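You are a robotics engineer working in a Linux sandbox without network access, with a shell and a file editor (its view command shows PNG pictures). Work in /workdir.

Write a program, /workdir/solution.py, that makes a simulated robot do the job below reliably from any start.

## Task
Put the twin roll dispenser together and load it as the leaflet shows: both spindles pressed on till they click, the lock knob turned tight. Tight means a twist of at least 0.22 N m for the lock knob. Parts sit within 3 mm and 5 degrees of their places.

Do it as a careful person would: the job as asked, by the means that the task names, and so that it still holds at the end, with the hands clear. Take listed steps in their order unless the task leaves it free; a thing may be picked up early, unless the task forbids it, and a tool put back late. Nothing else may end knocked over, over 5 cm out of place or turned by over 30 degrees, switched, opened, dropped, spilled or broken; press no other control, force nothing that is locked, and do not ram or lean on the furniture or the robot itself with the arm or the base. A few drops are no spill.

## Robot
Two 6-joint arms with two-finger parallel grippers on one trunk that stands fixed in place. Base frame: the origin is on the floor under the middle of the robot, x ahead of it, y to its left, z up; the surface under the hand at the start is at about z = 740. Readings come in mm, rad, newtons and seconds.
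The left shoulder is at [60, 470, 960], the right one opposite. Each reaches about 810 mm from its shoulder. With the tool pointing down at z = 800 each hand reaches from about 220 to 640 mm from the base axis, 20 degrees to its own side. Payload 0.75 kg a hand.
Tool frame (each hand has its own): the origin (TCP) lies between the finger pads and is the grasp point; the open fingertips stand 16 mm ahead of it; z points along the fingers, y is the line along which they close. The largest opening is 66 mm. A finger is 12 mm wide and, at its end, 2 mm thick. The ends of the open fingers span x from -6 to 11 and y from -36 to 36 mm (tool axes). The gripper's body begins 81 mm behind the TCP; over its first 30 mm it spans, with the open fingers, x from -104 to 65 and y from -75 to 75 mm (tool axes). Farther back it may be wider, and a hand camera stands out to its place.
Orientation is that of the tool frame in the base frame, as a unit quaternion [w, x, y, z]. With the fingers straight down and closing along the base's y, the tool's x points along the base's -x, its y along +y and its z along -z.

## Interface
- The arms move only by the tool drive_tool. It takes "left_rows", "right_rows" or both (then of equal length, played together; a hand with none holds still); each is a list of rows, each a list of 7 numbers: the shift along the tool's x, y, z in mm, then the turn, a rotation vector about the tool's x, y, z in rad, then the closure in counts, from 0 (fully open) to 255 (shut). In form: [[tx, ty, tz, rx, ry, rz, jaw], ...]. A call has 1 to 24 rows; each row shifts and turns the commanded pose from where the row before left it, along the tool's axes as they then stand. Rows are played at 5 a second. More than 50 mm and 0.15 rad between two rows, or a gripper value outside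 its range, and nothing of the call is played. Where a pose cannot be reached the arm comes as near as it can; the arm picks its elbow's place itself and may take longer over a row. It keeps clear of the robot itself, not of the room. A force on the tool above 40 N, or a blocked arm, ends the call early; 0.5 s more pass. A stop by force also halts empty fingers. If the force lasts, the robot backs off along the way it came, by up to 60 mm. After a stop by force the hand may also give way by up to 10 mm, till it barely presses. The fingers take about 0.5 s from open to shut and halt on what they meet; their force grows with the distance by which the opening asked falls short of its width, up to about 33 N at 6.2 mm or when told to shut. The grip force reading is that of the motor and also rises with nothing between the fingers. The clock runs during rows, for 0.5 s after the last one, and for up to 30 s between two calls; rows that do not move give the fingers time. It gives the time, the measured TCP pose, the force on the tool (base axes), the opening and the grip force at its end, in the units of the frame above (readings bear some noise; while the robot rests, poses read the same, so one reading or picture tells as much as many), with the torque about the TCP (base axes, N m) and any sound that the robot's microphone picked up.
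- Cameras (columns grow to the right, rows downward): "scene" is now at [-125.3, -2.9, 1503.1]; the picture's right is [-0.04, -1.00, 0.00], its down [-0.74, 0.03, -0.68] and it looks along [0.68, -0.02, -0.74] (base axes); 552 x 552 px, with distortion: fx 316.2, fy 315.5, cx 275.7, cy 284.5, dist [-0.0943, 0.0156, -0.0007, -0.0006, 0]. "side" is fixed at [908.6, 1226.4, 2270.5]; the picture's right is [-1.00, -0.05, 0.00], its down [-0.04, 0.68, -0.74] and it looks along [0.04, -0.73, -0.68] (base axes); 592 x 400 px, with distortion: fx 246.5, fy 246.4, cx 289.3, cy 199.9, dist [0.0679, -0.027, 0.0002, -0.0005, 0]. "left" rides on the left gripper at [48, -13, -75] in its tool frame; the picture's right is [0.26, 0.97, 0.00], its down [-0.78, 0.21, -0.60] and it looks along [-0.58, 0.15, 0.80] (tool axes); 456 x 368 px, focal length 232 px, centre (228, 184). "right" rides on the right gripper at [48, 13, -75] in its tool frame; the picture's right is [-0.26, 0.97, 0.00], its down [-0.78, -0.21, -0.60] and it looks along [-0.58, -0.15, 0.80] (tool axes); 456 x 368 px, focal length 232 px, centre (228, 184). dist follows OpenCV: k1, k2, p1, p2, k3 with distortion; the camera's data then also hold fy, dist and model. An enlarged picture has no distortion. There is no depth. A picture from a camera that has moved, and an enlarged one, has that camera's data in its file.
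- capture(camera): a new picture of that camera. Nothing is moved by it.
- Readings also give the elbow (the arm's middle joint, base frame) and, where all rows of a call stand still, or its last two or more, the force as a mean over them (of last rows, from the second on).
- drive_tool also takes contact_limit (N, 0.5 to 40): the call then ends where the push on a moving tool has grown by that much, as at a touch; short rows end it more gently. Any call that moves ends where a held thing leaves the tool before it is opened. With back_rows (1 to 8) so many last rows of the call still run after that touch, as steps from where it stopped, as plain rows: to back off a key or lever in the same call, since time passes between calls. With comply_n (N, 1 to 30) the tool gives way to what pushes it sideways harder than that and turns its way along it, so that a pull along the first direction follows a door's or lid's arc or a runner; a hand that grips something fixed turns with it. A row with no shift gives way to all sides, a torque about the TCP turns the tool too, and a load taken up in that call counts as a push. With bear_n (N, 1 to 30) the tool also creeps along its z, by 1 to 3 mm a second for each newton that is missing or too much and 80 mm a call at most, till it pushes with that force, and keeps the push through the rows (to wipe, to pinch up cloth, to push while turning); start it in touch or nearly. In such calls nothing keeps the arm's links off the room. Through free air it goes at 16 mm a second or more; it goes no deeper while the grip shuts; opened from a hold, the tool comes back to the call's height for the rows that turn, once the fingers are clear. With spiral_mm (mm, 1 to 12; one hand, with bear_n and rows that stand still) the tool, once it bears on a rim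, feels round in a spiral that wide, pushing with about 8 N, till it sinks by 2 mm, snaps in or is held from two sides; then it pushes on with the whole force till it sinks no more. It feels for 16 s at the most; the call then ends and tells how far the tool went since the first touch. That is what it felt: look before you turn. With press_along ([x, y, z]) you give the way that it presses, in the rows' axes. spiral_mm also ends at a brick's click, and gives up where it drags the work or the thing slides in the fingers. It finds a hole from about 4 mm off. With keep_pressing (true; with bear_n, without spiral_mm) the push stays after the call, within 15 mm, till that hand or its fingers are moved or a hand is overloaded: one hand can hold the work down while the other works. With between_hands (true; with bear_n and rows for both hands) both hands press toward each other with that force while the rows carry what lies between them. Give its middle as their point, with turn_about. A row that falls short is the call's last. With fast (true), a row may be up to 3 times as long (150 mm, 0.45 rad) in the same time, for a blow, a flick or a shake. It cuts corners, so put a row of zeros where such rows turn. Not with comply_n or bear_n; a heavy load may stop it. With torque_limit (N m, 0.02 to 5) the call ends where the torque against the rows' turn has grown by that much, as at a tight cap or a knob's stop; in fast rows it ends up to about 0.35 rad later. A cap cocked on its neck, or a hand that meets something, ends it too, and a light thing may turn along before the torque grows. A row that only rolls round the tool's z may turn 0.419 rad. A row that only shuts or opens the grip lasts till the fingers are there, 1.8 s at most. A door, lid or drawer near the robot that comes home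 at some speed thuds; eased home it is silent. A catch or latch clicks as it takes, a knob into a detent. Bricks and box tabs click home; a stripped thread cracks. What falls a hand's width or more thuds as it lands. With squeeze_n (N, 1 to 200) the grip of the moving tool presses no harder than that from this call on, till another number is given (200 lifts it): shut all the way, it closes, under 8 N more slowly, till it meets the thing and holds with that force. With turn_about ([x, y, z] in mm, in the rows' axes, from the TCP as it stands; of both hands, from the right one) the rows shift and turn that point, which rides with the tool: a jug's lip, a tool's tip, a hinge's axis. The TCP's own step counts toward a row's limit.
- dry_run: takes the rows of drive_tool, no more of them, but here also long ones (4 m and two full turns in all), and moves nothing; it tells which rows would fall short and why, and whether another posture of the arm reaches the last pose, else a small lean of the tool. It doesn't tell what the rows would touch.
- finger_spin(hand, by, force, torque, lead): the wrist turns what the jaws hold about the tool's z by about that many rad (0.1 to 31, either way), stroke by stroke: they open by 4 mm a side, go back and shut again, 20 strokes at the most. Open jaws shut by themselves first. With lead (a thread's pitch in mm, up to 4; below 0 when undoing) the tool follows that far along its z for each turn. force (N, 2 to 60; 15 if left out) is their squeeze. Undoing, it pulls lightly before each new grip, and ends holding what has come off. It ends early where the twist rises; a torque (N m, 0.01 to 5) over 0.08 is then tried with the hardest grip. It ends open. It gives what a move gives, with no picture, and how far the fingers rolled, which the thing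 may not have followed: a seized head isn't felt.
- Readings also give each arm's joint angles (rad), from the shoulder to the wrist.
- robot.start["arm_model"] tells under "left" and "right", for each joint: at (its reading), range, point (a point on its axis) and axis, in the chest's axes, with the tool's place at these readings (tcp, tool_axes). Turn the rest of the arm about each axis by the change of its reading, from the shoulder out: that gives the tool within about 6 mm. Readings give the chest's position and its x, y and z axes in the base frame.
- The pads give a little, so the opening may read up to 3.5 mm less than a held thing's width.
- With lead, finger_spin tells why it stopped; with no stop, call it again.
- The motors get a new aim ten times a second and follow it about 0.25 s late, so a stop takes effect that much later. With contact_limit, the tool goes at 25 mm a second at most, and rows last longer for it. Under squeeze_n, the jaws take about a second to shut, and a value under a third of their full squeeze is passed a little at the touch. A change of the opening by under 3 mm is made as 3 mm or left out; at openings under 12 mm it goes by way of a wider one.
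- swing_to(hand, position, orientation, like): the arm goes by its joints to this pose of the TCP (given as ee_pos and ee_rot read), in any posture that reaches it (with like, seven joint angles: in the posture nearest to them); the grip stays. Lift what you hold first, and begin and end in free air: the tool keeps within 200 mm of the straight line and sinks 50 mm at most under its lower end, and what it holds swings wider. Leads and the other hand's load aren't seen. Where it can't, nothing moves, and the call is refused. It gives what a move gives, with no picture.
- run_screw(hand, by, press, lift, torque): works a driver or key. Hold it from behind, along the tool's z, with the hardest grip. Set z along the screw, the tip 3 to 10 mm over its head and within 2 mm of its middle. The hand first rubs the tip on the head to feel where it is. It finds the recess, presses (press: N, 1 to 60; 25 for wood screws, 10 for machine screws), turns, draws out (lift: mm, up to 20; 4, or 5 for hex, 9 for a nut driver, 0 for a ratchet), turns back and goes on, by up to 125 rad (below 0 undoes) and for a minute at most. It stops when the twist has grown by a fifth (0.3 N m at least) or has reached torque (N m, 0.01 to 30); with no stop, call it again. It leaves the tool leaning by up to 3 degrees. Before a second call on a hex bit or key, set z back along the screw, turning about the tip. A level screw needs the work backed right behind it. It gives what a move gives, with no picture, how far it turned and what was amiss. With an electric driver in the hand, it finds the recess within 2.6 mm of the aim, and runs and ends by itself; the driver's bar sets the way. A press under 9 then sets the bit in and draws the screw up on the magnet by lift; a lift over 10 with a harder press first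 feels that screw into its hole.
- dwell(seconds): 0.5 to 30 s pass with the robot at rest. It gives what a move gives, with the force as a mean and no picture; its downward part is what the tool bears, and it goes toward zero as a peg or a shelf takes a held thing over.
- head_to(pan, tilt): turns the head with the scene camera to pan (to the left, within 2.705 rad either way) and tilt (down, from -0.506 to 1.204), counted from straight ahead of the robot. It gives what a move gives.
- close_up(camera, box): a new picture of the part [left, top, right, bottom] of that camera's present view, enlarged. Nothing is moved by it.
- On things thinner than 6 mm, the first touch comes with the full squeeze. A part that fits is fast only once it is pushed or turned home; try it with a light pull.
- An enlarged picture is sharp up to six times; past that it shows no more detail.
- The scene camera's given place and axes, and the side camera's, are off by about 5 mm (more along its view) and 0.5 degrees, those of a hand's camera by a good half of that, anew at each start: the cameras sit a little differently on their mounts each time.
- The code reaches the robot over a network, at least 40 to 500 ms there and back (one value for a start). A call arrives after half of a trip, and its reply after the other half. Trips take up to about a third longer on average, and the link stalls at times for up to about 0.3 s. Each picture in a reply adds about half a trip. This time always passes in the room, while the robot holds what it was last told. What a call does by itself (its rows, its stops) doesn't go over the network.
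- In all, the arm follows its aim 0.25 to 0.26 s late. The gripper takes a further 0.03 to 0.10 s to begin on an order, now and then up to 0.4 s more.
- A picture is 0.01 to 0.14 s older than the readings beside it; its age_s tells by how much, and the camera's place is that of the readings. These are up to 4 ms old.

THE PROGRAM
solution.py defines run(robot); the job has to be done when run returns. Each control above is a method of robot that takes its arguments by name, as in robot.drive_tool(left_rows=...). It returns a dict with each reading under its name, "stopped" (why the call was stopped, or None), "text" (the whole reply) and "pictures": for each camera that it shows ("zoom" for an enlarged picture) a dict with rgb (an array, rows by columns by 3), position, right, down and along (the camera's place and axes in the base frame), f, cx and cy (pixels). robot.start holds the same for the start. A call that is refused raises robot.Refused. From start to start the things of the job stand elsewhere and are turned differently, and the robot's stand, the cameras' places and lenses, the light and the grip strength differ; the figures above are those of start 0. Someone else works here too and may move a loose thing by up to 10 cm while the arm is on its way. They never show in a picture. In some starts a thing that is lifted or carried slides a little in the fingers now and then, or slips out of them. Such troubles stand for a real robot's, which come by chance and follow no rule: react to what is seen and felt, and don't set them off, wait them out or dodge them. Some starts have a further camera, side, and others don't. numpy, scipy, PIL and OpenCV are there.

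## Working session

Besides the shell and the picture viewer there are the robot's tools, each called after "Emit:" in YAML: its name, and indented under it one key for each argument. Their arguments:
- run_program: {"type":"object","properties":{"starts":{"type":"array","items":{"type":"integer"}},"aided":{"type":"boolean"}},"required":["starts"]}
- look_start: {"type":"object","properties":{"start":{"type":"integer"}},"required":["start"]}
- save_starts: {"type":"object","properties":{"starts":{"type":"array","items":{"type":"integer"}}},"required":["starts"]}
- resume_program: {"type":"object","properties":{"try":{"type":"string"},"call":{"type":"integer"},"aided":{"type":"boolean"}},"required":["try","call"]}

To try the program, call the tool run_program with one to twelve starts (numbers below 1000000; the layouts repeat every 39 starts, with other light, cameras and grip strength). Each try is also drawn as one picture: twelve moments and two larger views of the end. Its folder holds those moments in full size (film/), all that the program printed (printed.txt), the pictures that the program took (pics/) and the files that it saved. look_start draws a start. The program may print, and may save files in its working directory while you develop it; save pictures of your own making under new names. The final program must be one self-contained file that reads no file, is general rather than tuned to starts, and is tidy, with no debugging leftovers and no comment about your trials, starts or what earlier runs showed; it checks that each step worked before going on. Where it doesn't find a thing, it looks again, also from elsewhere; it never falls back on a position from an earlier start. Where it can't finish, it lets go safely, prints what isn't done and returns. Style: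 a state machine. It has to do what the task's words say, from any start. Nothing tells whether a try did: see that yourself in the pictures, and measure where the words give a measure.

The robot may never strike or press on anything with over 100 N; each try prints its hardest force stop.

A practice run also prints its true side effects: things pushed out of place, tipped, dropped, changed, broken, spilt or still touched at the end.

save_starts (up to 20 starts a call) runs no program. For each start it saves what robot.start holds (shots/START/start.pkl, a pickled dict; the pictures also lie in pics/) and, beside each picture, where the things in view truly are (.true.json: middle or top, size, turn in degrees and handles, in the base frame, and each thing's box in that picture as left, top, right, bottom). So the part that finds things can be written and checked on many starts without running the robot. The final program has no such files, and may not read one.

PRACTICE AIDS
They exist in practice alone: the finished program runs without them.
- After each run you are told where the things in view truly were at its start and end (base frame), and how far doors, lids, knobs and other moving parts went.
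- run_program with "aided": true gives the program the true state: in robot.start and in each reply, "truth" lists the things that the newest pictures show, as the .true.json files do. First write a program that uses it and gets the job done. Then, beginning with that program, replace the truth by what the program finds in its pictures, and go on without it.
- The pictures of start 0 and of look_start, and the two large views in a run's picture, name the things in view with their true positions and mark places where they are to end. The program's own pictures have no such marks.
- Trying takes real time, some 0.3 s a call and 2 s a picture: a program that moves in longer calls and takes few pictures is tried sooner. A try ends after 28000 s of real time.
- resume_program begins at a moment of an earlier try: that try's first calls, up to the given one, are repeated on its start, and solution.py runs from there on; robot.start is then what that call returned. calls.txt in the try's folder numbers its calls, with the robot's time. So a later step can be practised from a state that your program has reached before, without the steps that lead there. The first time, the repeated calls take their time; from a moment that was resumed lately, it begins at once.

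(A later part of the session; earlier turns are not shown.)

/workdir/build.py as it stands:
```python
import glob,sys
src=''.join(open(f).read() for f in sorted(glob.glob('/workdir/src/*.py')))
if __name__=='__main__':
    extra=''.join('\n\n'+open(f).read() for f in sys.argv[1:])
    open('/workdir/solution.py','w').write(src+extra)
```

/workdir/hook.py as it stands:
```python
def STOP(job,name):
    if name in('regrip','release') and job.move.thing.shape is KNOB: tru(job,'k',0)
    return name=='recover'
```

```bash
cd /workdir && cat src/60_plan.py
```

```text
# ----------------------------------------------------------------- planning

@dataclass
class Handling:
    """How a kind of part is held.

    One of the spots (in the part's frame) is brought to one of the contacts (in the
    tool frame) with the fingers leaning by one of the pitches (degrees). They come
    and go with the opening, and hold the width with the squeeze (N).
    """
    spots: list
    contacts: list
    pitches: range
    width: float
    opening: float
    squeeze: float = 200.0


HANDLING = {
    PLATE: Handling([(0, 0, 131)], [(4, 0, 7)], range(-30, 46, 15), 8, 36),
    SPINDLE: Handling([(0, 0, z) for z in (20, 70, 84)], [(4, 0, 4)], range(-45, 56, 10), 36, 62),
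    RING: Handling([(0, 0, 8)], [(4, 0, 9.5)], range(-30, 41, 10), 56, 66),
    ROLL: Handling([(0, 0, 90)], [(4, -36, 5), (4, 36, 5)], range(-30, 31, 15), 30, 46, 8),
    SHUTTER: Handling([(x, 0, 80) for x in (-28, 28)], [(4, 0, 8)], range(-40, 41, 10), 4, 12),
    COVER: Handling([(0, 0, 123)], [(4, 0, 10)], range(-30, 41, 10), 42, 60),
    KNOB: Handling([(0, 0, 15)], [(0, 0, 7)], range(-40, 41, 20), 33, 46),
}
PICK_HOVER = 50.0
FARTHEST = 690.0
CLEARING = 2.0
PARKED = np.array([-0.78, -0.39, 1.9, 0.0, 1.63, 0.0])


@dataclass(eq=False)
class Seat:
    """A part's place in the plate's frame.

    A hand serves it up to reach from its shoulder. The part starts to go in
    at mouth above it, and may be let go from drop above it.
    """
    shape: Shape
    pose: np.ndarray
    reach: float
    mouth: float
    drop: float = 0.0
    part: Thing = None

    def goals(self):
        """The poses in the plate's frame in which a part fills this seat."""
        period = self.shape.period if self.shape in (SHUTTER, COVER) else 15 * DEG
        return self.pose @ turn(Z, np.arange(0, 2 * np.pi - 0.01, period))


def leaflet():
    """The seats in the order in which they are filled."""
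    pegs = (-PEG_X, PEG_X)
    return [*(Seat(SPINDLE, shift(x, 0, FLOOR), 690, 16) for x in pegs),
            *(Seat(RING, shift(x, 0, FLOOR), 670, 104, 30) for x in pegs),
            *(Seat(ROLL, shift(x, 0, FLOOR + 10), 595, 94, 26) for x in pegs),
            Seat(SHUTTER, shift(*SLOT), 570, 13.6),
            Seat(COVER, shift(z=FLOOR), 640, POST_TOP - FLOOR),
            Seat(KNOB, shift(z=FLOOR + 131), 570, 8)]


@dataclass(eq=False)
class Move:
    """A hand takes a thing by a grip (the tool's pose in the thing's frame) to a goal.

    With a seat the goal is in the plate's frame; without one it is a spot on the bench.
    The hand lets go from rise above the goal.
    """
    cost: float
    hand: Hand
    thing: Thing
    grip: np.ndarray
    goal: np.ndarray
    rise: float
    seat: Seat = None

    @property
    def hover(self):
        return self.seat.mouth + 7 if self.seat else 12.0


@functools.cache
def hand_points(width):
    return skin(gripper_bodies(width), 11)


def distance_from(side, poses):
    return length(poses[..., :2, 3] - shoulder(side)[:2])


def grips_for(thing):
    """Tool poses in a thing's frame by which it can be taken as it stands."""
    way, pose = HANDLING[thing.shape], thing.pose
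    if lies(pose):
        skews = np.add.outer((0, 180), (-28, -14, 0, 14, 28)).reshape(-1, 1) * DEG
        facings = turn(Z, np.arctan2(pose[1, 2], pose[0, 2]) + skews) @ turn(X, np.array([-15, 0, 15]) * DEG)
    else:
        facings = turn(Z, heading(pose) + np.arange(0, 360, {SHUTTER: 180, KNOB: 60}.get(thing.shape, 15)) * DEG)
    attitudes = (facings.reshape(-1, 1, 4, 4) @ pointing(0, np.array(way.pitches) * DEG)).reshape(-1, 4, 4)
    tools = np.concatenate([shift(*spot) @ attitudes @ shift(*-np.array(contact))
                            for spot in carry(pose, np.array(way.spots)) for contact in way.contacts])
    tips = carry(tools, np.array([[x, side * (way.opening / 2 + 2), 16] for x in (-2, 10) for side in (-1, 1)]))
    back = np.maximum(TABLE + 1.5 - tips[..., 2].min(1), 0) / -tools[:, 2, 2]
    grips = (inverse(pose) @ tools @ shift(z=-back))[way.contacts[0][2] + back < 13.5]
    if thing.shape is SPINDLE:
        points = carry(grips, hand_points(way.opening))
        beside = (points[..., 2] > -3) & (points[..., 2] < SPINDLE.high[2] + 3)
        grips = grips[~(beside & (length(points[..., :2]) < SPINDLE.high[0] + 2.5)).any(1)]
    return grips


def grip_costs(shape, grips, seated):
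    """What speaks against some grips, for a part that goes to its seat or that is only put down."""
    if shape is SPINDLE:
        skew, off_middle = abs(grips[:, 2, 1]), abs(grips[:, 2, 3] - 70)
        return np.where(seated & ((skew > 0.12) | (off_middle > 25)), np.inf, 6 * skew + off_middle / 30)
    if shape in (ROLL, KNOB):
        return np.where(lean(grips) > 174 * DEG, 0, np.inf if seated else 1)
    return 0.5 * grips[:, 0, 1] ** 2 * (shape is COVER)


def platform_depth(hand, tools, points):
    """How deep the robot takes its gripper to be in its platform; it goes by its own readings."""
    return KEEP_OUT.depth(tool_pose(hand.side, hand.rig.calibration.joints(hand.side, tools)), points)


def route(hand, start, end, points, reliefs):
    """Tool poses from start to end that keep the points clear of all that stands about, or None.

    The tool rises straight up, crosses by the joints and comes straight down.
    """
    calibration = hand.rig.calibration
    first, last = calibration.joints(hand.side, np.array([start, end]))
    if np.isnan([first, last]).any():
        return None
    rows = int((abs(last - first) / (0.06, 0.1, 0.1, 0.12, 0.12, 0.12)).max()) + 3
    share = np.linspace(0, 1, 3 * rows + 1)
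    apart = abs(share - share[:, None]) * 3 * rows
    for relief, tuck in itertools.product(reliefs, (0, 0.3, 0.6)):
        bulge = np.outer(np.sin(np.pi * share), (0, -tuck, tuck, 0, 0, 0))
        poses = calibration.tool(hand.side, first + np.outer(share, last - first) + bulge)
        need = np.maximum(relief.depth(poses, points) + 1.3 * relief.margin,
                          platform_depth(hand, poses, hand_points(hand.OPENING)) + 8).clip(0)
        lift = (need - 14 * np.maximum(apart - 1, 0)).max(1)
        lift = np.minimum(np.maximum.accumulate(lift), np.maximum.accumulate(lift[::-1])[::-1])
        up, down = (np.linspace(0, height, int(height / 16) + 2) for height in lift[[0, -1]])
        path = np.concatenate([shift(z=up) @ start, (shift(z=lift) @ poses)[::3], shift(z=down[::-1]) @ end])
        if within_limits(calibration.joints(hand.side, path), 0.08).all():
            return path
    return None


class Planner:
    """Finds moves for one thing among all the others."""

    def __init__(self, rig, bench, thing):
        self.rig, self.bench, self.thing = rig, bench, thing
        self.tight, self.near, self.wide = (bench.relief(margin, thing) for margin in (3, 9, 21))
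        self.points = hand_points(HANDLING[thing.shape].opening)
        if thing.carrier:
            self.grips, self.picking = inverse(thing.local)[None], {thing.carrier: np.zeros(1)}
        else:
            grips = grips_for(thing)
            picking = {hand: self.effort(hand, thing.pose @ grips, 0, PICK_HOVER)[0] for hand in rig.hands.values()}
            usable = np.isfinite(list(picking.values())).any(0)
            self.grips = grips[usable]
            self.picking = {hand: cost[usable] for hand, cost in picking.items() if np.isfinite(cost).any()}

    def strain(self, hand, tools, hover):
        joints = self.rig.calibration.joints
        return (strain(joints(hand.side, tools)) + strain(joints(hand.side, shift(z=hover) @ tools))
                + 0.6 * (np.pi - lean(tools)) ** 2)

    def effort(self, hand, tools, cost, hover, drop=0.0):
        """Some costs plus what it takes to reach tool poses, and how far above each the hand has to stop."""
        cost = cost + np.zeros(tools.shape[:-2])
        cost[np.isfinite(cost)] += self.strain(hand, tools[np.isfinite(cost)], hover)
        tried = np.isfinite(cost) & (cost <= np.sort(cost, axis=None)[:1200][-1])
        rise, crowded = np.full(cost.shape, np.inf), np.zeros(cost.shape)
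        rise[tried] = np.maximum(self.tight.depth(tools[tried], self.points) + 1, 0)
        clear = rise <= drop
        clear[clear] = platform_depth(hand, tools[clear], self.points) < 0
        crowded[clear] = self.near.depth(tools[clear], self.points) > rise[clear]
        return np.where(clear, cost + rise / 25 + crowded, np.inf), rise

    def moves(self, goals, goal_costs, seat=None):
        """The best few moves of each hand to one of the goals."""
        frame = self.bench.one(PLATE).pose if seat else UPRIGHT
        hover, drop = (seat.mouth + 10, seat.drop) if seat else (PICK_HOVER, 0)
        for hand, picking in self.picking.items() if len(goals) else ():
            cost = goal_costs[:, None] + picking + grip_costs(self.thing.shape, self.grips, bool(seat))
            if self.thing.shape is ROLL:
                # A roll swings round to leaning fingers, so its goal has to be in reach of upright ones too.
                cost[np.ix_(distance_from(hand.side, frame @ goals) > 560, lean(self.grips) < 174 * DEG)] = np.inf
            cost, rise = self.effort(hand, frame @ goals[:, None] @ self.grips, cost, hover, drop)
            for i in np.argsort(cost.min(1))[:12]:
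                for j in np.argsort(cost[i])[:2]:
                    if np.isfinite(cost[i, j]):
                        yield Move(cost[i, j], hand, self.thing, self.grips[j], goals[i], rise[i, j], seat)

    def to_seats(self, seats):
        return [move for seat in seats for move in self.moves(seat.goals(), np.zeros(len(seat.goals())), seat)]

    def free_spots(self, yaws, room, gone=()):
        """Poses in which the thing would rest on bare wood with some room around it, once some parts are gone."""
        rest = self.thing.shape.rests[0]
        x, y = np.mgrid[240:640:15, -660:661:15].reshape(2, -1, 1)
        spots = (shift(x, y, TABLE) @ turn(Z, yaws)).reshape(-1, 4, 4)
        free = cv2.erode(np.uint8(self.bench.bare), disc(6 / CELL)) > 0
        free &= self.bench.relief(room, self.thing, *gone).heights <= TABLE
        rim = cv2.convexHull(np.float32(carry(rest, self.thing.shape.points)[:, :2]))[:, 0]
        rim = along_loop(np.pad(rim, ((0, 0), (0, 1))), 20)[0]
        for scale in (0, 0.33, 0.67, 1):
            centred = rim.mean(0) + scale * (rim - rim.mean(0))
            spots = spots[Relief.lookup(free, carry(spots, centred)).all(1)]
        return spots @ rest

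    def crowding(self, spots, room, gone=()):
        return self.bench.relief(room, self.thing, *gone).depth(spots, self.thing.shape.points[::3]) > 5

    def to_stopover(self, seats, station):
        """Moves that put the thing down where a hand can take it on to a seat of the plate at a station."""
        shape = self.thing.shape
        if shape is SHUTTER or not self.picking:
            return []
        grips = grips_for(Thing(shape, shift(z=TABLE) @ shape.rests[0]))
        goals = station @ np.concatenate([seat.goals() for seat in seats])
        fitting = {hand: self.effort(hand, goals[:, None] @ grips, grip_costs(shape, grips, True),
                                     seats[0].mouth + 10, seats[0].drop)[0].min(0) for hand in self.rig.hands.values()}
        fitting = {hand: cost for hand, cost in fitting.items() if np.isfinite(cost).any()}
        spots = self.free_spots(np.arange(0, 360, 30) * DEG, 15)
        for hands in (self.picking, fitting):
            spots = spots[sum((distance_from(hand.side, spots) < FARTHEST for hand in hands), np.zeros(len(spots))) > 0]
        spots = spots[~in_the_way(shape, spots, station, 12)]
        spots = np.random.default_rng(0).permutation(spots)[:400]
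        onward = np.full(len(spots), np.inf)
        for hand, cost in fitting.items():
            tools = spots[:, None] @ grips[np.isfinite(cost)]
            onward = np.minimum(onward, (cost[np.isfinite(cost)] + self.strain(hand, tools, PICK_HOVER)).min(1))
        onward += self.crowding(spots, 36) + in_the_way(shape, spots, station, 60)
        return list(self.moves(spots, onward + 3))

    def aside(self, parts):
        """Moves that put the thing down well away from some parts."""
        if self.thing.shape is SHUTTER:
            return []
        spots = np.random.default_rng(0).permutation(self.free_spots(np.arange(0, 360, 30) * DEG, 21))[:400]
        nearest = np.min([length(spots[:, :3, 3] - thing.middle) for thing in (*parts, self.bench.one(PLATE))], 0)
        return list(self.moves(spots, np.maximum(400 - nearest, 0) / 50 + self.crowding(spots, 45)))

    def to_station(self, seats, limit, movable):
        """Moves that bring the plate to where its remoteness and the clearing of that spot cost less than a limit."""
        plate = self.thing
        spots = self.free_spots(heading(plate.pose) + np.arange(-180, 180, 10) * DEG, 15, movable)
        costs = remoteness(self.bench, seats, spots)
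        spots, costs = spots[costs < limit], costs[costs < limit]
        costs += sum(CLEARING * in_the_way(part.shape, part.pose, spots) for part in movable)
        spots, costs = spots[costs < limit], costs[costs < limit]
        costs += abs(wrap(heading(spots) - heading(plate.pose))) + length(spots[:, :3, 3] - plate.pose[:3, 3]) / 400
        costs += 1.5 * self.crowding(spots, 30, movable) + 1.0 * self.crowding(spots, 60, movable)
        best = np.argsort(costs)
        best = np.r_[best[:150], best[150::len(best) // 300 + 1]]
        return list(self.moves(spots[best], costs[best]))

    def carrying(self, move, start):
        """The route by which a move carries its thing from a tool pose to above its goal, or None."""
        frame = self.bench.one(PLATE).pose if move.seat else UPRIGHT
        points = carry(inverse(self.thing.pose @ move.grip), skin(self.bench.with_riders(self.thing), 16))
        return route(move.hand, start, shift(z=move.hover) @ frame @ move.goal @ move.grip,
                     np.vstack([self.points, points]), (self.wide, self.near))

    def works(self, move):
        """Whether the hand gets to the thing, and with it to the goal."""
        pick = self.thing.pose @ move.grip
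        parked = self.rig.calibration.tool(move.hand.side, PARKED)
        return self.carrying(move, pick) is not None and (self.thing.carrier or route(
            move.hand, parked, shift(z=PICK_HOVER) @ pick, self.points, (self.wide, self.near)) is not None)


def in_the_way(shape, poses, stations, room=0.0):
    """Whether a part would be under the plate at a station, or too near it to be picked up later."""
    points = carry(inverse(stations) @ poses, shape.points[::len(shape.points) // 24 + 1])
    gap = (abs(points[..., :2]) - PLATE.high[:2]).max(-1).min(-1)
    return gap < room + (70 if shape is KNOB else 18)


def remoteness(bench, seats, plate_poses):
    """How hard it would be to fill some seats with the plate at these poses.

    The plate can be moved again between the loading and the closing, so the closing
    counts no more than such a move while the loading is still to be done.
    """
    loading = closing = 0
    for seat in seats:
        costs = []
        for side in SIDES:
            far = np.mean([distance_from(side, part.pose) > FARTHEST for part in bench.loose(seat.shape)] or [0])
            beyond = distance_from(side, plate_poses @ seat.pose) - seat.reach
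            costs.append((np.maximum(beyond + 60, 0) / 45) ** 2 + 20 * (beyond > 0)
                         + far * {SHUTTER: 100, ROLL: 40, KNOB: 20, COVER: 10}.get(seat.shape, 4))
        if seat.shape in (SHUTTER, COVER, KNOB):
            closing = closing + np.minimum(*costs)
        else:
            loading = loading + np.minimum(*costs)
    return closing if seats[0].shape in (SHUTTER, COVER, KNOB) else loading + np.minimum(closing, 12 + closing / 40)


def first_that_works(options, sequel=None, tries=8):
    """The cheapest of some (move, planner) pairs that works and after which the sequel finds a way on."""
    for move, planner in sorted(options, key=lambda option: option[0].cost):
        if not planner.works(move):
            continue
        if move.seat or not sequel:
            return move
        thing = move.thing
        before, thing.carrier, thing.local = (thing.carrier, thing.local), None, move.goal
        goes_on = sequel(thing)
        thing.carrier, thing.local = before
        tries -= 1
        if goes_on or not tries:
            return move if goes_on else None
    return None


class Strategy:
    """Chooses the next move toward filling the empty seats in their order.

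    The plate is brought to a station that both hands reach well; small parts that lie there
    are put aside first. Then each part goes to its seat, by a stopover if it needs another grip.
    """

    def __init__(self, rig, bench, empty):
        self.rig, self.bench, self.empty = rig, bench, empty
        self.plate, self.shape = bench.one(PLATE), empty[0].shape

    def seats(self, shape):
        return [seat for seat in self.empty if seat.shape is shape]

    def next_move(self):
        held = next((thing for thing in self.bench.things if isinstance(thing.carrier, Hand)), None)
        if held is self.plate:
            return self.shifting_plate(np.inf, [])
        if held:
            return self.fitting([held]) if held.shape is self.shape else self.clearing(held, self.plate.pose)
        parts = self.bench.loose(self.shape)
        if self.shape is KNOB:
            return self.fitting(parts) or self.making_room(parts)
        movable = [part for shape in (SPINDLE, RING, ROLL, KNOB) for part in self.bench.loose(shape)]
        riders = sum(thing.carrier is self.plate for thing in self.bench.things)
        move = self.shifting_plate(remoteness(self.bench, self.empty, self.plate.pose) - 3 - riders, movable)
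        for knob in self.bench.loose(KNOB) if self.shape is COVER else ():
            move = move or in_the_way(KNOB, knob.pose, self.plate.pose) and self.clearing(knob, self.plate.pose)
        return move or self.fitting(parts) or self.making_room(parts) or self.shifting_plate(np.inf, movable, parts)

    def fitting(self, parts, stopovers=True):
        """The best move for one of some parts toward its seat."""
        seats, planners = self.seats(self.shape), [Planner(self.rig, self.bench, part) for part in parts]
        options = [(move, planner) for planner in planners for move in planner.to_seats(seats)]
        move = first_that_works(options)
        if stopovers and (not move or move.cost > 4.5):
            options += [(move, planner) for planner in planners for move in planner.to_stopover(seats, self.plate.pose)]
            move = first_that_works(options, lambda part: self.fitting([part], False))
        return move

    def clearing(self, part, station):
        """A move that takes a part out of the way of the plate at a station."""
        planner = Planner(self.rig, self.bench, part)
        return first_that_works([(move, planner) for move in planner.to_stopover(self.seats(part.shape), station)])

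    def making_room(self, parts):
        """A move of a neighbour after which one of some parts can be fitted."""
        others = [thing for thing in self.bench.things
                  if thing.shape is not self.shape and self.seats(thing.shape) and not thing.carrier]
        for thing in sorted(others, key=lambda thing: min(length(thing.middle - part.middle) for part in parts))[:3]:
            planner = Planner(self.rig, self.bench, thing)
            options = [(move, planner) for move in planner.aside(parts)]
            if move := first_that_works(options, lambda _: self.fitting(parts), 2):
                return move
        return None

    def shifting_plate(self, limit, movable, parts=None):
        """A move of the plate to a station that costs less than a limit, or of a part that lies there."""
        planner = Planner(self.rig, self.bench, self.plate)
        moves = planner.to_station(self.empty, limit, movable) if limit > 0 else []
        for move in sorted(moves, key=lambda move: move.cost)[:24:2]:
            blockers = [part for part in movable if in_the_way(part.shape, part.pose, move.goal)]
            if not first_that_works([(move, planner)], parts and not blockers and (lambda _: self.fitting(parts))):
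                continue
            if not blockers:
                return move
            if all(clearings := [self.clearing(part, move.goal) for part in blockers]):
                return min(clearings, key=lambda clearing: clearing.cost)
        return None
```

```bash
cd /workdir && cat src/40_shapes.py src/50_bench.py
```

```text
# ------------------------------------------------------------------- shapes

class Solid:
    """A convex body, given by its corners."""

    def __init__(self, points):
        hull = ConvexHull(points)
        self.points = hull.points[hull.vertices]
        self.faces = np.unique(hull.equations.round(3), axis=0)
        self.middle = self.points.mean(0)
        self.radius = length(self.points - self.middle).max()

    def entry(self, eye, rays):
        """How far each unit ray from the eye goes before it enters; inf if it misses or starts inside."""
        entry = np.full(len(rays), np.inf)
        near = length(np.cross(rays, self.middle - eye)) < self.radius
        if near.any() and (self.faces @ np.r_[eye, 1]).max() > 0:
            rate = rays[near] @ self.faces[:, :3].T + 1e-9
            crossing = -(self.faces @ np.r_[eye, 1]) / rate
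            enter = np.where(rate < 0, crossing, 0).max(1)
            entry[near] = np.where(enter < np.where(rate > 0, crossing, np.inf).min(1), enter, np.inf)
        return entry


def circle(radius, z, x=0.0, y=0.0, sides=36):
    angle = np.arange(sides) * 2 * np.pi / sides
    return np.c_[x + radius * np.cos(angle), y + radius * np.sin(angle), np.full(sides, z)]


def box(xs, ys, zs):
    return Solid(list(itertools.product(xs, ys, zs)))


def lathe(*profile, x=0.0, sides=36):
    """A round body through the (radius, z) points of a profile."""
    return Solid(np.vstack([circle(radius, z, x, sides=sides) for radius, z in profile]))


def rounded(half_x, half_y, *profile, xs=(-1, 1), ys=(-1, 1)):
    """A body over some corners of a rectangle, rounded off by the (radius, z) points of a profile."""
    return Solid(np.vstack([circle(radius, z, i * half_x, j * half_y, 16)
                            for i in xs for j in ys for radius, z in profile]))


def rectangle(xs, ys, z):
    return np.array([[xs[i], ys[j], z] for i, j in ((0, 0), (1, 0), (1, 1), (0, 1))], float)


def along_loop(loop, spacing):
    """Points spaced along a closed polygon, and its direction at each."""
    sides = np.roll(loop, -1, 0) - loop
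    ends = np.cumsum(length(sides))
    count = int(ends[-1] / spacing) + 4
    places = (np.arange(count) + 0.5) * ends[-1] / count
    side = np.searchsorted(ends, places)
    direction = unit(sides)[side]
    return loop[side] + sides[side] - direction * (ends[side] - places)[:, None], direction


UPRIGHT = np.eye(4)


@dataclass(eq=False)
class Shape:
    """A kind of thing, with its origin in the middle of its underside.

    holes are the mouths of dark openings, counterclockwise as seen from outside;
    period is the turn about z after which it looks the same (0 if it is round);
    rests are the ways in which it can stand or lie on the bench.
    """
    name: str
    solids: list
    holes: list = field(default_factory=list)
    period: float = 0.0
    mass: float = 0.03
    rests: tuple = (UPRIGHT,)

    def __post_init__(self):
        self.points = np.vstack([solid.points for solid in self.solids])
        self.low, self.high = self.points.min(0), self.points.max(0)
        self.middle = (self.low + self.high) / 2


PEG_X, FLOOR, POST_TOP = 64.0, 4.0, 143.0
SLOT = np.array([46.0, -61.5, FLOOR])
LYING = shift(-52, 0, 18) @ turn(Y, np.pi / 2)
COVER_WALL = ((7, 0), (7, 113), (5, 115))

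PLATE = Shape(
    "back plate",
    [rounded(121, 69, (5.2, 0), (7, 3), (7, 13.7)), box((7, 85), (-67, -56), (13, 17.6)),
     lathe((6, 13), (6, 114), sides=16), lathe((3.8, 114), (3.8, POST_TOP), sides=16),
     *(lathe((6, 13), (6, 20), x=x, sides=16) for x in (-PEG_X, PEG_X))],
    [rectangle((10, 82), (-63.8, -59.0), 17.6)], period=2 * np.pi, mass=0.27)
SPINDLE = Shape(
    "spindle", [lathe((18.1, 0), (18.1, 95.5), (13, 104))], [circle(7.3, 0)[::-1]], mass=0.08,
    rests=(LYING, UPRIGHT, shift(z=104) @ turn(Y, np.pi)))
RING = Shape("brake ring", [lathe((28, 0), (28, 9.3), (27, 10))], [circle(18.8, 9.3)], mass=0.02)
ROLL = Shape("roll", [lathe((23, 0), (52, 4), (52, 94.5), (23, 98), sides=48)], [circle(22.6, 98)], mass=0.12)
SHUTTER = Shape("shutter", [box((-35.5, 35.5), (-2, 2), (0, 90))], period=np.pi, rests=(shift(z=8),))
BLOCK = Shape("slotted block", [box((-45, 45), (-25, 25), (0, 28))], period=np.pi)
COVER = Shape(
    "cover",
    [rounded(117, 65, (7, 97), *COVER_WALL[1:]), rounded(117, 65, *COVER_WALL, ys=(1,)),
     *(rounded(117, 65, *COVER_WALL, xs=(side,)) for side in (-1, 1)),
     *(box((side * 82, side * 117), (-72, -69), (0, 97)) for side in (-1, 1)), lathe((21, 115), (21, 131))],
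    [circle(4.5, 131)], period=2 * np.pi, mass=0.25)
KNOB = Shape(
    "lock knob",
    [Solid([[17.9 * np.cos(a), 17.9 * np.sin(a), z] for z in (8, 21.4)
            for a in np.add.outer(np.arange(6) * 60, (-7, 7)).ravel() * DEG]), lathe((11, 0), (11, 8))],
    period=np.pi / 3, mass=0.02)

# A finger as it stands when shut, by its x range and thickness at some z; then the gripper's body.
FINGER = Solid([[x, y, z] for z, xs, thickness in ((16, (-2, 10), 2), (-29, (-10, 23), 21), (-81, (-22, 34), 21))
                for x in xs for y in (0, thickness)])
GRIPPER = (box((-25, 35), (-75, 75), (-110, -81)), box((-35, 35), (-32, 32), (-235, -105)),
           box((-112, -62), (-24, 24), (-150, -95)), box((-62, -35), (-24, 24), (-150, -115)),
           box((42, 68), (-26, 26), (-96, -68)))
ARM_LINK = box((-35, 35), (-35, 35), (-30, 330))


def gripper_bodies(width):
    """Poses in the tool frame and solids of a gripper that is open by this width."""
    fingers = [(np.diag([1, side, 1, 1]) @ shift(y=width / 2), FINGER) for side in (-1, 1)]
    return fingers + [(UPRIGHT, solid) for solid in GRIPPER]


def skin(bodies, spacing):
    """Points spread over the outsides of some bodies."""
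    points = []
    for pose, solid in bodies:
        low, high = solid.points.min(0), solid.points.max(0)
        counts = np.ceil((high - low) / spacing).astype(int) + 1
        grid = np.stack(np.meshgrid(*map(np.linspace, low, high, counts)), -1).reshape(-1, 3)
        depth = (grid @ solid.faces[:, :3].T + solid.faces[:, 3]).max(1)
        points.append(carry(pose, np.vstack([solid.points, grid[(depth < 0.5) & (depth > -0.7 * spacing)]])))
    return np.vstack(points)


class Thing:
    """A shape at a pose. With a carrier (a hand or the plate) it rides along with that.

    companions are bodies, in the thing's own frame, that always go with it and hide parts of it.
    """

    def __init__(self, shape, pose, companions=()):
        self.shape, self.local, self.carrier, self.companions = shape, pose, None, list(companions)

    @property
    def pose(self):
        return self.local if self.carrier is None else self.carrier.pose @ self.local

    @pose.setter
    def pose(self, pose):
        self.local = pose if self.carrier is None else inverse(self.carrier.pose) @ pose

    def put_on(self, carrier):
        pose, self.carrier = self.pose, carrier
        self.pose = pose

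    @property
    def middle(self):
        return carry(self.pose, self.shape.middle[None])[0]

    @property
    def points(self):
        return carry(self.pose, self.shape.points)

    @property
    def bodies(self):
        pose = self.pose
        return [(pose, solid) for solid in self.shape.solids]


def bodies_of(things):
    return [body for thing in things for body in thing.bodies]


# -------------------------------------------------------------------- bench

IN_BLOCK = [(inverse(SHUTTER.rests[0]), BLOCK.solids[0])]
IN_SLOT = np.array([6, 0.7, 0, 0.02, 0.003, 0.01])
PARTS = (COVER, ROLL, ROLL, SHUTTER, PLATE, SPINDLE, SPINDLE, RING, RING, KNOB)
CELL = 3.0


def disc(radius):
    return cv2.getStructuringElement(cv2.MORPH_ELLIPSE, (2 * int(radius) + 1,) * 2)


class Relief:
    """Heights over the bench, widened by a margin."""

    SHAPE = tuple(int(size / CELL) for size in BenchMap.SHAPE)

    def __init__(self, ground, bodies, margin):
        heights = ground
        for pose, solid in bodies:
            points = carry(pose, solid.points)
            layer = np.zeros_like(heights)
            hull = cv2.convexHull(np.int32(16 * self.cells(points)[:, ::-1]))
            heights = np.maximum(heights, cv2.fillConvexPoly(layer, hull, float(points[:, 2].max()), shift=4))
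        self.heights, self.margin = cv2.dilate(heights, disc(margin / CELL)), margin

    @staticmethod
    def cells(points):
        return (points[..., :2] - BenchMap.ORIGIN) / CELL

    @classmethod
    def places(cls):
        return np.moveaxis(np.indices(cls.SHAPE), 0, -1) * CELL + BenchMap.ORIGIN

    @classmethod
    def lookup(cls, grid, points):
        cells = np.clip(np.rint(cls.cells(points)).astype(int), 0, np.subtract(cls.SHAPE, 1))
        return grid[cells[..., 0], cells[..., 1]]

    def depth(self, poses, points):
        """For each pose, how deep the deepest of the points that it carries lies under the relief."""
        depths = [np.zeros(0)]
        for first in range(0, len(poses), 200):
            carried = carry(poses[first:first + 200], points)
            depths.append((self.lookup(self.heights, carried) - carried[..., 2]).max(-1))
        return np.concatenate(depths)


# The robot's own platform, and the same with the gap that the robot keeps to it.
PLATFORM = np.float32(840 * (Relief.places()[..., 0] < 176))
KEEP_OUT = Relief(np.float32(850 * (Relief.places()[..., 0] < 190)), [], 0)


class Bench:
    """What stands where: the parts, the block, and the heights of all else."""

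    def __init__(self):
        self.things = []
        self.ground = np.full(Relief.SHAPE, TABLE, np.float32)
        self.top = np.zeros(Relief.SHAPE, bool)
        self.bare = np.zeros(Relief.SHAPE, bool)

    def all(self, shape):
        return [thing for thing in self.things if thing.shape is shape]

    def one(self, shape):
        return next(iter(self.all(shape)), None)

    def loose(self, shape):
        return [thing for thing in self.all(shape) if not isinstance(thing.carrier, Thing)]

    def others(self, thing):
        """Everything but a thing and what rides on it."""
        return [other for other in self.things if thing not in (other, other.carrier)]

    def with_riders(self, thing):
        return bodies_of(other for other in self.things if thing in (other, other.carrier))

    def put_down(self, thing):
        """Take a thing off its carrier and let it rest on the bench below."""
        thing.put_on(None)
        rest = thing.shape.rests[0]
        thing.pose = shift(*thing.pose[:2, 3], TABLE) @ turn(Z, heading(thing.pose @ inverse(rest))) @ rest

    def relief(self, margin, *without):
        standing = [thing for thing in self.things if not isinstance(thing.carrier, Hand)
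                    and thing not in without and thing.carrier not in without]
        return Relief(np.maximum(self.ground, PLATFORM), bodies_of(standing), margin)

    def missing(self):
        shapes = list(PARTS)
        for thing in self.things:
            if thing.shape in shapes:
                shapes.remove(thing.shape)
        return shapes

    def outline_top(self, view):
        """Find the bench's near and side edges in the map."""
        places = np.dstack([Relief.places(), np.full(Relief.SHAPE, TABLE)])
        wood, x, y = sample(view, view.colours["wood"], places) > 0.3, places[..., 0], places[..., 1]
        near = x[wood[:, abs(y[0]) < 450].mean(1) > 0.45].min()
        across = y[:, wood[abs(x[:, 0] - near - 200) < 200].mean(0) > 0.35]
        self.top = (x >= near + 6) & (y >= across.min() + 6) & (y <= across.max() - 6)

    def region(self, view):
        """Pixels of a view in which parts may show."""
        rays = view.rays(np.moveaxis(np.indices(view.size[::-1]), 0, -1)[..., ::-1])
        spots = hit_level(view.eye, rays, TABLE + 15)
        return Relief.lookup(self.top, spots) & (rays[..., 2] < -0.3) & (spots[..., 0] < 830)

    def map_the_rest(self, view, hiding):
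        """Note where bare wood shows in the map, and how high anything unknown may be."""
        wood = sum(view.colours[key] for key in ("wood", "shade", BLOCK)) > 0.4
        known = cv2.dilate(silhouette(view, hiding + bodies_of(self.things)), disc(6)) > 0
        strange = cv2.morphologyEx(np.uint8(~wood & ~known & view.rgb.any(2)), cv2.MORPH_OPEN, disc(7))
        maybe = cv2.morphologyEx(np.uint8(strange | known), cv2.MORPH_CLOSE, disc(12))
        places = np.dstack([Relief.places(), np.full(Relief.SHAPE, TABLE)])
        standing = (sample(view, strange, places) > 0) & self.top
        self.bare = ~standing & self.top & (self.bare | (sample(view, np.uint8(known), places) == 0))
        for thing in self.things:
            if not isinstance(thing.carrier, Hand):
                self.bare |= Relief(np.zeros_like(self.ground), thing.bodies, 9).heights > 0
        hidden = (sample(view, np.uint8(known), places) > 0) & (self.ground > TABLE) & ~self.bare
        ground = np.full(Relief.SHAPE, TABLE, np.float32)
        for height in range(20, 320, 20):
            ground[standing] = TABLE + height
            standing &= sample(view, maybe, places + [0, 0, height]) > 0
        self.ground = np.where(hidden, self.ground, ground)

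    def hiding(self, thing, arms):
        return arms + bodies_of(other for other in self.things if other is not thing)

    def mark(self, thing):
        """What shows best where a thing stands: the cover once it is on the plate, else the thing itself."""
        return next((cover for cover in self.all(COVER) if cover.carrier is thing), thing)

    def track(self, thing, views, arms):
        """Refit a standing thing; gives how sure it is to be there, or None if it is hidden."""
        before = thing.pose
        if thing.shape is SHUTTER:
            block = self.one(BLOCK)
            fit(block, views, self.hiding(block, arms), ON_BENCH / 4, reaches=(5, 3, 2))
            middle = block.pose @ SHUTTER.rests[0]
            thing.pose = middle @ shift((inverse(middle) @ before)[0, 3])
            score = judge(thing, views, self.hiding(thing, arms), IN_SLOT, frame=thing.pose)
        else:
            mark = self.mark(thing)
            seen = Thing(mark.shape, mark.pose)
            score = judge(seen, views, self.hiding(mark, arms))
            thing.pose = seen.pose @ inverse(mark.pose) @ before
        if score is None or score < SURE:
            thing.pose = before
        return score

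    def update(self, view, hiding):
        """Bring all that is known up to date with a map of the bench."""
        for thing in [thing for thing in self.things if not thing.carrier and thing.shape is not BLOCK]:
            score = self.track(thing, [view], hiding)
            if score is not None and score < SURE:
                if thing.shape is PLATE:
                    self.find_plate_again(view, hiding)
                else:
                    self.things.remove(thing)
        self.search(view, hiding)
        self.map_the_rest(view, hiding)

    def find_plate_again(self, view, hiding):
        """Find the plate with all that is on it after it was shifted."""
        plate = self.one(PLATE)
        riders = [thing for thing in self.things if thing.carrier is plate]
        mark = self.mark(plate)
        companions = [(inverse(mark.pose) @ pose, solid) for pose, solid in bodies_of(riders) if mark is plate]
        found = find(view, mark.shape, self.others(plate), hiding, self.region(view), companions)
        if not found:
            raise Trouble("the back plate does not show")
        if riders and abs(wrap(heading(found.pose) - heading(mark.pose))) > np.pi / 2:
            found = half_turn(found)
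        plate.pose = found.pose @ inverse(mark.pose) @ plate.pose

    def search(self, view, hiding):
        """Look in a view for the parts that are missing."""
        region = self.region(view)
        for shape in self.missing():
            thing = find(view, shape, self.things, hiding, region, IN_BLOCK if shape is SHUTTER else ())
            if thing and shape is SHUTTER:
                self.things = self.others(self.one(BLOCK)) if self.one(BLOCK) else self.things
                self.things.append(Thing(BLOCK, thing.pose @ IN_BLOCK[0][0]))
                thing.companions = []
            if thing:
                self.things.append(thing)
```

```bash
cd /workdir && cat dev.py simplan.py sp.sh
```

```text
# ---- dev only
import pickle as _pk, time as _tm, os as _os, sys as _sys, traceback as _tb, io as _io
np.set_printoptions(precision=2,suppress=True,linewidth=200)
_T=[]; sys_print=print
def print(*a): pass
def tr(*a):
    s=' '.join(('%.2f'%x if isinstance(x,(float,np.floating)) else str(x)) for x in a); _T.append(s); open('trace.txt','a').write(s+'\n')
class Logged:
    def __init__(s,robot):
        s.r=robot; s.start=robot.start; s.Refused=robot.Refused; s.n=0; s.t=robot.start.get('time',0); s.last=robot.start; s.truth=None
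    def __getattr__(s,k):
        f=getattr(s.r,k)
        def g(**a):
            r=f(**a); s.n+=1; s.t=r.get('time',s.t); s.truth=r.get('truth',s.truth)
            if 'time' in r:
                s.last=r; h=a.get('hand') or ('left' if 'left_rows' in a else 'right')
                ex=[l for l in r['text'].split('\n') if not l.startswith(('time','left','right','chest','head')) or 'turned' in l or 'rolled' in l]
                open('calls.log','a').write('%d %.1f %s %s %s p%s F%s w%s g%s %s %s\n'%(s.n,s.t,k,h,{x:y for x,y in a.items() if x not in('left_rows','right_rows','position','orientation','like','hand')},r[h+'_ee_pos'],r[h+'_ft_force'],r[h+'_grip_width'],r[h+'_finger_force'],r['stopped'] or '',ex or ''))
                if ex or r['stopped']: tr('   !',s.n,r['stopped'] or '',' | '.join(ex)[:300])
            return r
        return g
def _consts():
    d={k:v for k,v in globals().items() if isinstance(v,(type,Shape,Solid)) and getattr(v,'__module__',__name__)==__name__}
    return d
def _save(job,R,state):
    ids={id(v):k for k,v in _consts().items()}; ids[id(R)]='robot'
    class P(_pk.Pickler):
        def persistent_id(s,o): return ids.get(id(o))
    import zlib
    b=_io.BytesIO(); P(b).dump((job,R.n,state)); open('snap_%d_%s.pkl'%(R.n,state),'wb').write(zlib.compress(b.getvalue(),1))
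def _load(path,R):
    import zlib
    class U(_pk.Unpickler):
        def persistent_load(s,k): return R if k=='robot' else globals()[k]
    return U(_io.BytesIO(zlib.decompress(open(path,'rb').read()))).load()
exec(open('/workdir/viz.py').read())
_state=['']
_look=Job.look
def _l(s,*a,**k):
    v=_look(s,*a,**k); R=s.rig.robot
    for x in v:
        cv2.imwrite('v_%d_%s.jpg'%(R.n,x.camera),overlay(x,s.bench.things,s.arms(),2)[...,::-1],[1,88])
        _pk.dump(dict(camera=x.camera,png=cv2.imencode('.png',x.rgb)[1],pose=x.pose,f=x.f,centre=x.centre,tones=dict(s.wood_tones),truth=R.truth,state=_state[0],
            hands={k:(h.q,h.width,h.pose) for k,h in s.rig.hands.items()},things=[(t.shape.name,t.pose,getattr(t.carrier,'side',t.carrier is not None),t is (s.move and s.move.thing)) for t in s.bench.things]),open('look_%03d.pkl'%R.n,'wb'))
    return v
Job.look=_l
_judge=judge; _quiet=[0]
def judge(thing,views,hiding,*a,**k):
    b=thing.pose; m=thing.middle; r=_judge(thing,views,hiding,*a,**k)
    if 'reaches' not in k and (views[0].size[0]<1000 or length(thing.middle-m)>2 or (r or 0)<.6):
        tr('   fit',thing.shape.name,[v.camera[0] for v in views],r if r is None else round(r,2),thing.middle-m,as_step(thing.pose@inverse(b))[3:]/DEG)
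    return r
_bm=Bench.map_the_rest
def _m(s,view,hiding):
    _bm(s,view,hiding)
    H=s.relief(3).heights-TABLE
    cv2.imwrite('map.jpg',np.vstack([cv2.resize(overlay(view,s.things,hiding,1),None,fx=.6,fy=.6,interpolation=cv2.INTER_AREA)[::-1,::-1,::-1],cv2.resize(np.uint8(np.dstack([s.top*100,s.bare*100,np.clip(H*.8+(H>0)*50,0,255)])),(1020,480),interpolation=cv2.INTER_NEAREST)[::-1,::-1]]))
Bench.map_the_rest=_m
def st(job,tag):
    m=job.move; h=m.hand; r=inverse(job.goal())@m.thing.pose; L=job.rig.robot.last
    tr('   ',tag,'rel',r[:3,3].round(1),(as_step(r)[3:]/DEG).round(1),'F',L.get(h.side+'_mean force',L[h.side+'_ft_force']),'w',h.width,*(['Tz',h.twist] if m.thing.shape is KNOB else []))
def near(job,thing):
    T=[t for t in job.rig.robot.truth or [] if KIND.get(t['name']) is thing.shape]
    return min(T,key=lambda t:length(np.array(t['centre'])-thing.middle)) if T else None
def tru(job,tag,save=True):
    m=job.move; V=job.look('scene',around(np.vstack([m.thing.points,job.plate.points]),8)); t=near(job,m.thing); p=near(job,job.plate)
    if save: cv2.imwrite('e_%s.jpg'%tag,overlay(V[0],job.bench.things,job.arms(),2)[...,::-1])
    if t and p: tr('    true',tag,(np.array(t['centre'])-p['centre'])-(carry(job.goal(),m.thing.shape.middle[None])[0]-job.plate.middle),'tilt',t['tilt'],'yaw',t['yaw'],'plate',p['centre'],p['yaw'],p['tilt'])
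_go=Hand.go; _job=[None]
def _g(s,pose,*a,**k):
    r=_go(s,pose,*a,**k); J=_job[0]
    if (len(a)>1 or k.get('push') is not None) and J and J.move and J.move.thing.carrier is s: st(J,'%d p%d to %.0f'%(s.rig.robot.n,a[1] if len(a)>1 else k['push'],(inverse(J.goal())@pose@J.move.thing.local)[2,3]))
    return r
Hand.go=_g
_roll=Hand.roll
def _r(s,a,*b,**k):
    r=_roll(s,a,*b,**k)
    if abs(a)<.1: tr('      twist',s.twist,s.force)
    return r
Hand.roll=_r
def run(robot):
    R=Logged(robot); t0=_tm.time()
    if R.t>0:
        w=open('/workdir/resume.txt').read().split(); job,R.n,name=_load(w[0],R); job.__dict__={'strokes':0,'snug':False,**job.__dict__}; state=getattr(job,w[1] if len(w)>1 else name)
    else: job=Job(R); state=job.calibrate
    _job[0]=job
    if _os.path.exists('/workdir/hook.py'): exec(open('/workdir/hook.py').read(),globals())
    if globals().get("EXP"): EXP(job); state=None
    try:
        while state:
            _save(job,R,state.__name__); m=job.move; name=_state[0]=state.__name__
            if globals().get('STOP') and STOP(job,name): break
            tr('%d %.0fs %s'%(R.n,R.t,name),*([m.thing.shape.name,m.hand.side,'seat' if m.seat else 'spot %s'%m.goal[:2,3],'cost %.1f pitch %d->%d rise %d'%(m.cost,180-lean(m.thing.pose@m.grip)/DEG,180-lean(job.goal()@m.grip)/DEG,m.rise)] if name=='approach' else []))
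            try: state=state()
            except Trouble as e: tr('TROUBLE',e); state=job.after(e)
            if name in('grip','align','slot_in','press','thread','screw','regrip','tighten') and job.move: st(job,name) if name!='grip' else tr('    w',job.move.hand.width)
    except Exception: tr(_tb.format_exc()[-900:])
    tr('end %d calls %.0fs sim %.0fs real'%(R.n,R.t,_tm.time()-t0),'seated',sum(bool(s.part) for s in job.seats))
    sys_print('\n'.join([l for l in _T[:-1] if l.startswith(('TROUBLE','Trace'))][-4:]+_T[-1:]))
import build,sys,time,tools; exec(build.src)
exec(open('viz.py').read())
np.set_printoptions(precision=2,suppress=True,linewidth=200)
class FakeRobot:
    Refused=Exception
    def __init__(s,k): s.start=tools.load(k)
def setup(k):
    J=Job(FakeRobot(k)); tr=tools.truth(k); B=J.bench; B.things=from_truth(tr)
    P=Relief.places(); near=min(t.points[:,0].min() for t in B.things)-15
    B.top=(P[...,0]>near)&(abs(P[...,1])<720)
    for t in tr:
        if 'leaflet' in t['name']:
            s=t['size']; B.ground=Relief(B.ground,[(shift(*t['centre'][:2],TABLE)@turn(Z,t['yaw']*DEG),box((-s[0]/2,s[0]/2),(-s[1]/2,s[1]/2),(0,t['foot_top_z'][1]-TABLE)))],3).heights
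    B.bare=B.top&(B.ground<=TABLE)
    for h in J.rig.hands.values(): h.q=PARKED.copy()
    return J
def play(k):
    J=setup(k); out=[]; t0=time.time()
    for n in range(26):
        try:
            if not J.empty: break
            J.choose()
        except Trouble as e: out.append('FAIL '+str(e)); break
        m=J.move; t=m.thing; tool=J.goal()@m.grip
        ab={PLATE:'P',SPINDLE:'s',RING:'r',ROLL:'R',SHUTTER:'Sh',COVER:'C',KNOB:'k'}[t.shape]
        d='%s%s'%(ab,'<' if m.hand.side=='left' else '>')+('%.0f'%m.cost if m.cost>2.5 else '')
        if m.rise>18: d+='^'
        if not m.seat: d='['+d+' %d,%d'%tuple(m.goal[:2,3])+(' %d°'%(wrap(heading(m.goal)-heading(t.pose))/DEG) if t.shape is PLATE else '')+']'
        out.append(d); t.put_on(J.plate if m.seat else None); t.pose=J.goal()
        if m.seat: m.seat.part=t
    print(k,'%.0fs'%(time.time()-t0),' '.join(out),flush=True)
if __name__=='__main__':
    for k in (map(int,sys.argv[1:]) if len(sys.argv)>1 else range(39)): play(k)
export OMP_NUM_THREADS=1 OPENBLAS_NUM_THREADS=1; cd /workdir
(python3 simplan.py $(seq 0 19) > tmp/p1.txt 2>&1 &  python3 simplan.py $(seq 20 38) > tmp/p2.txt 2>&1; wait); cut -c1-230 tmp/p1.txt tmp/p2.txt
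```

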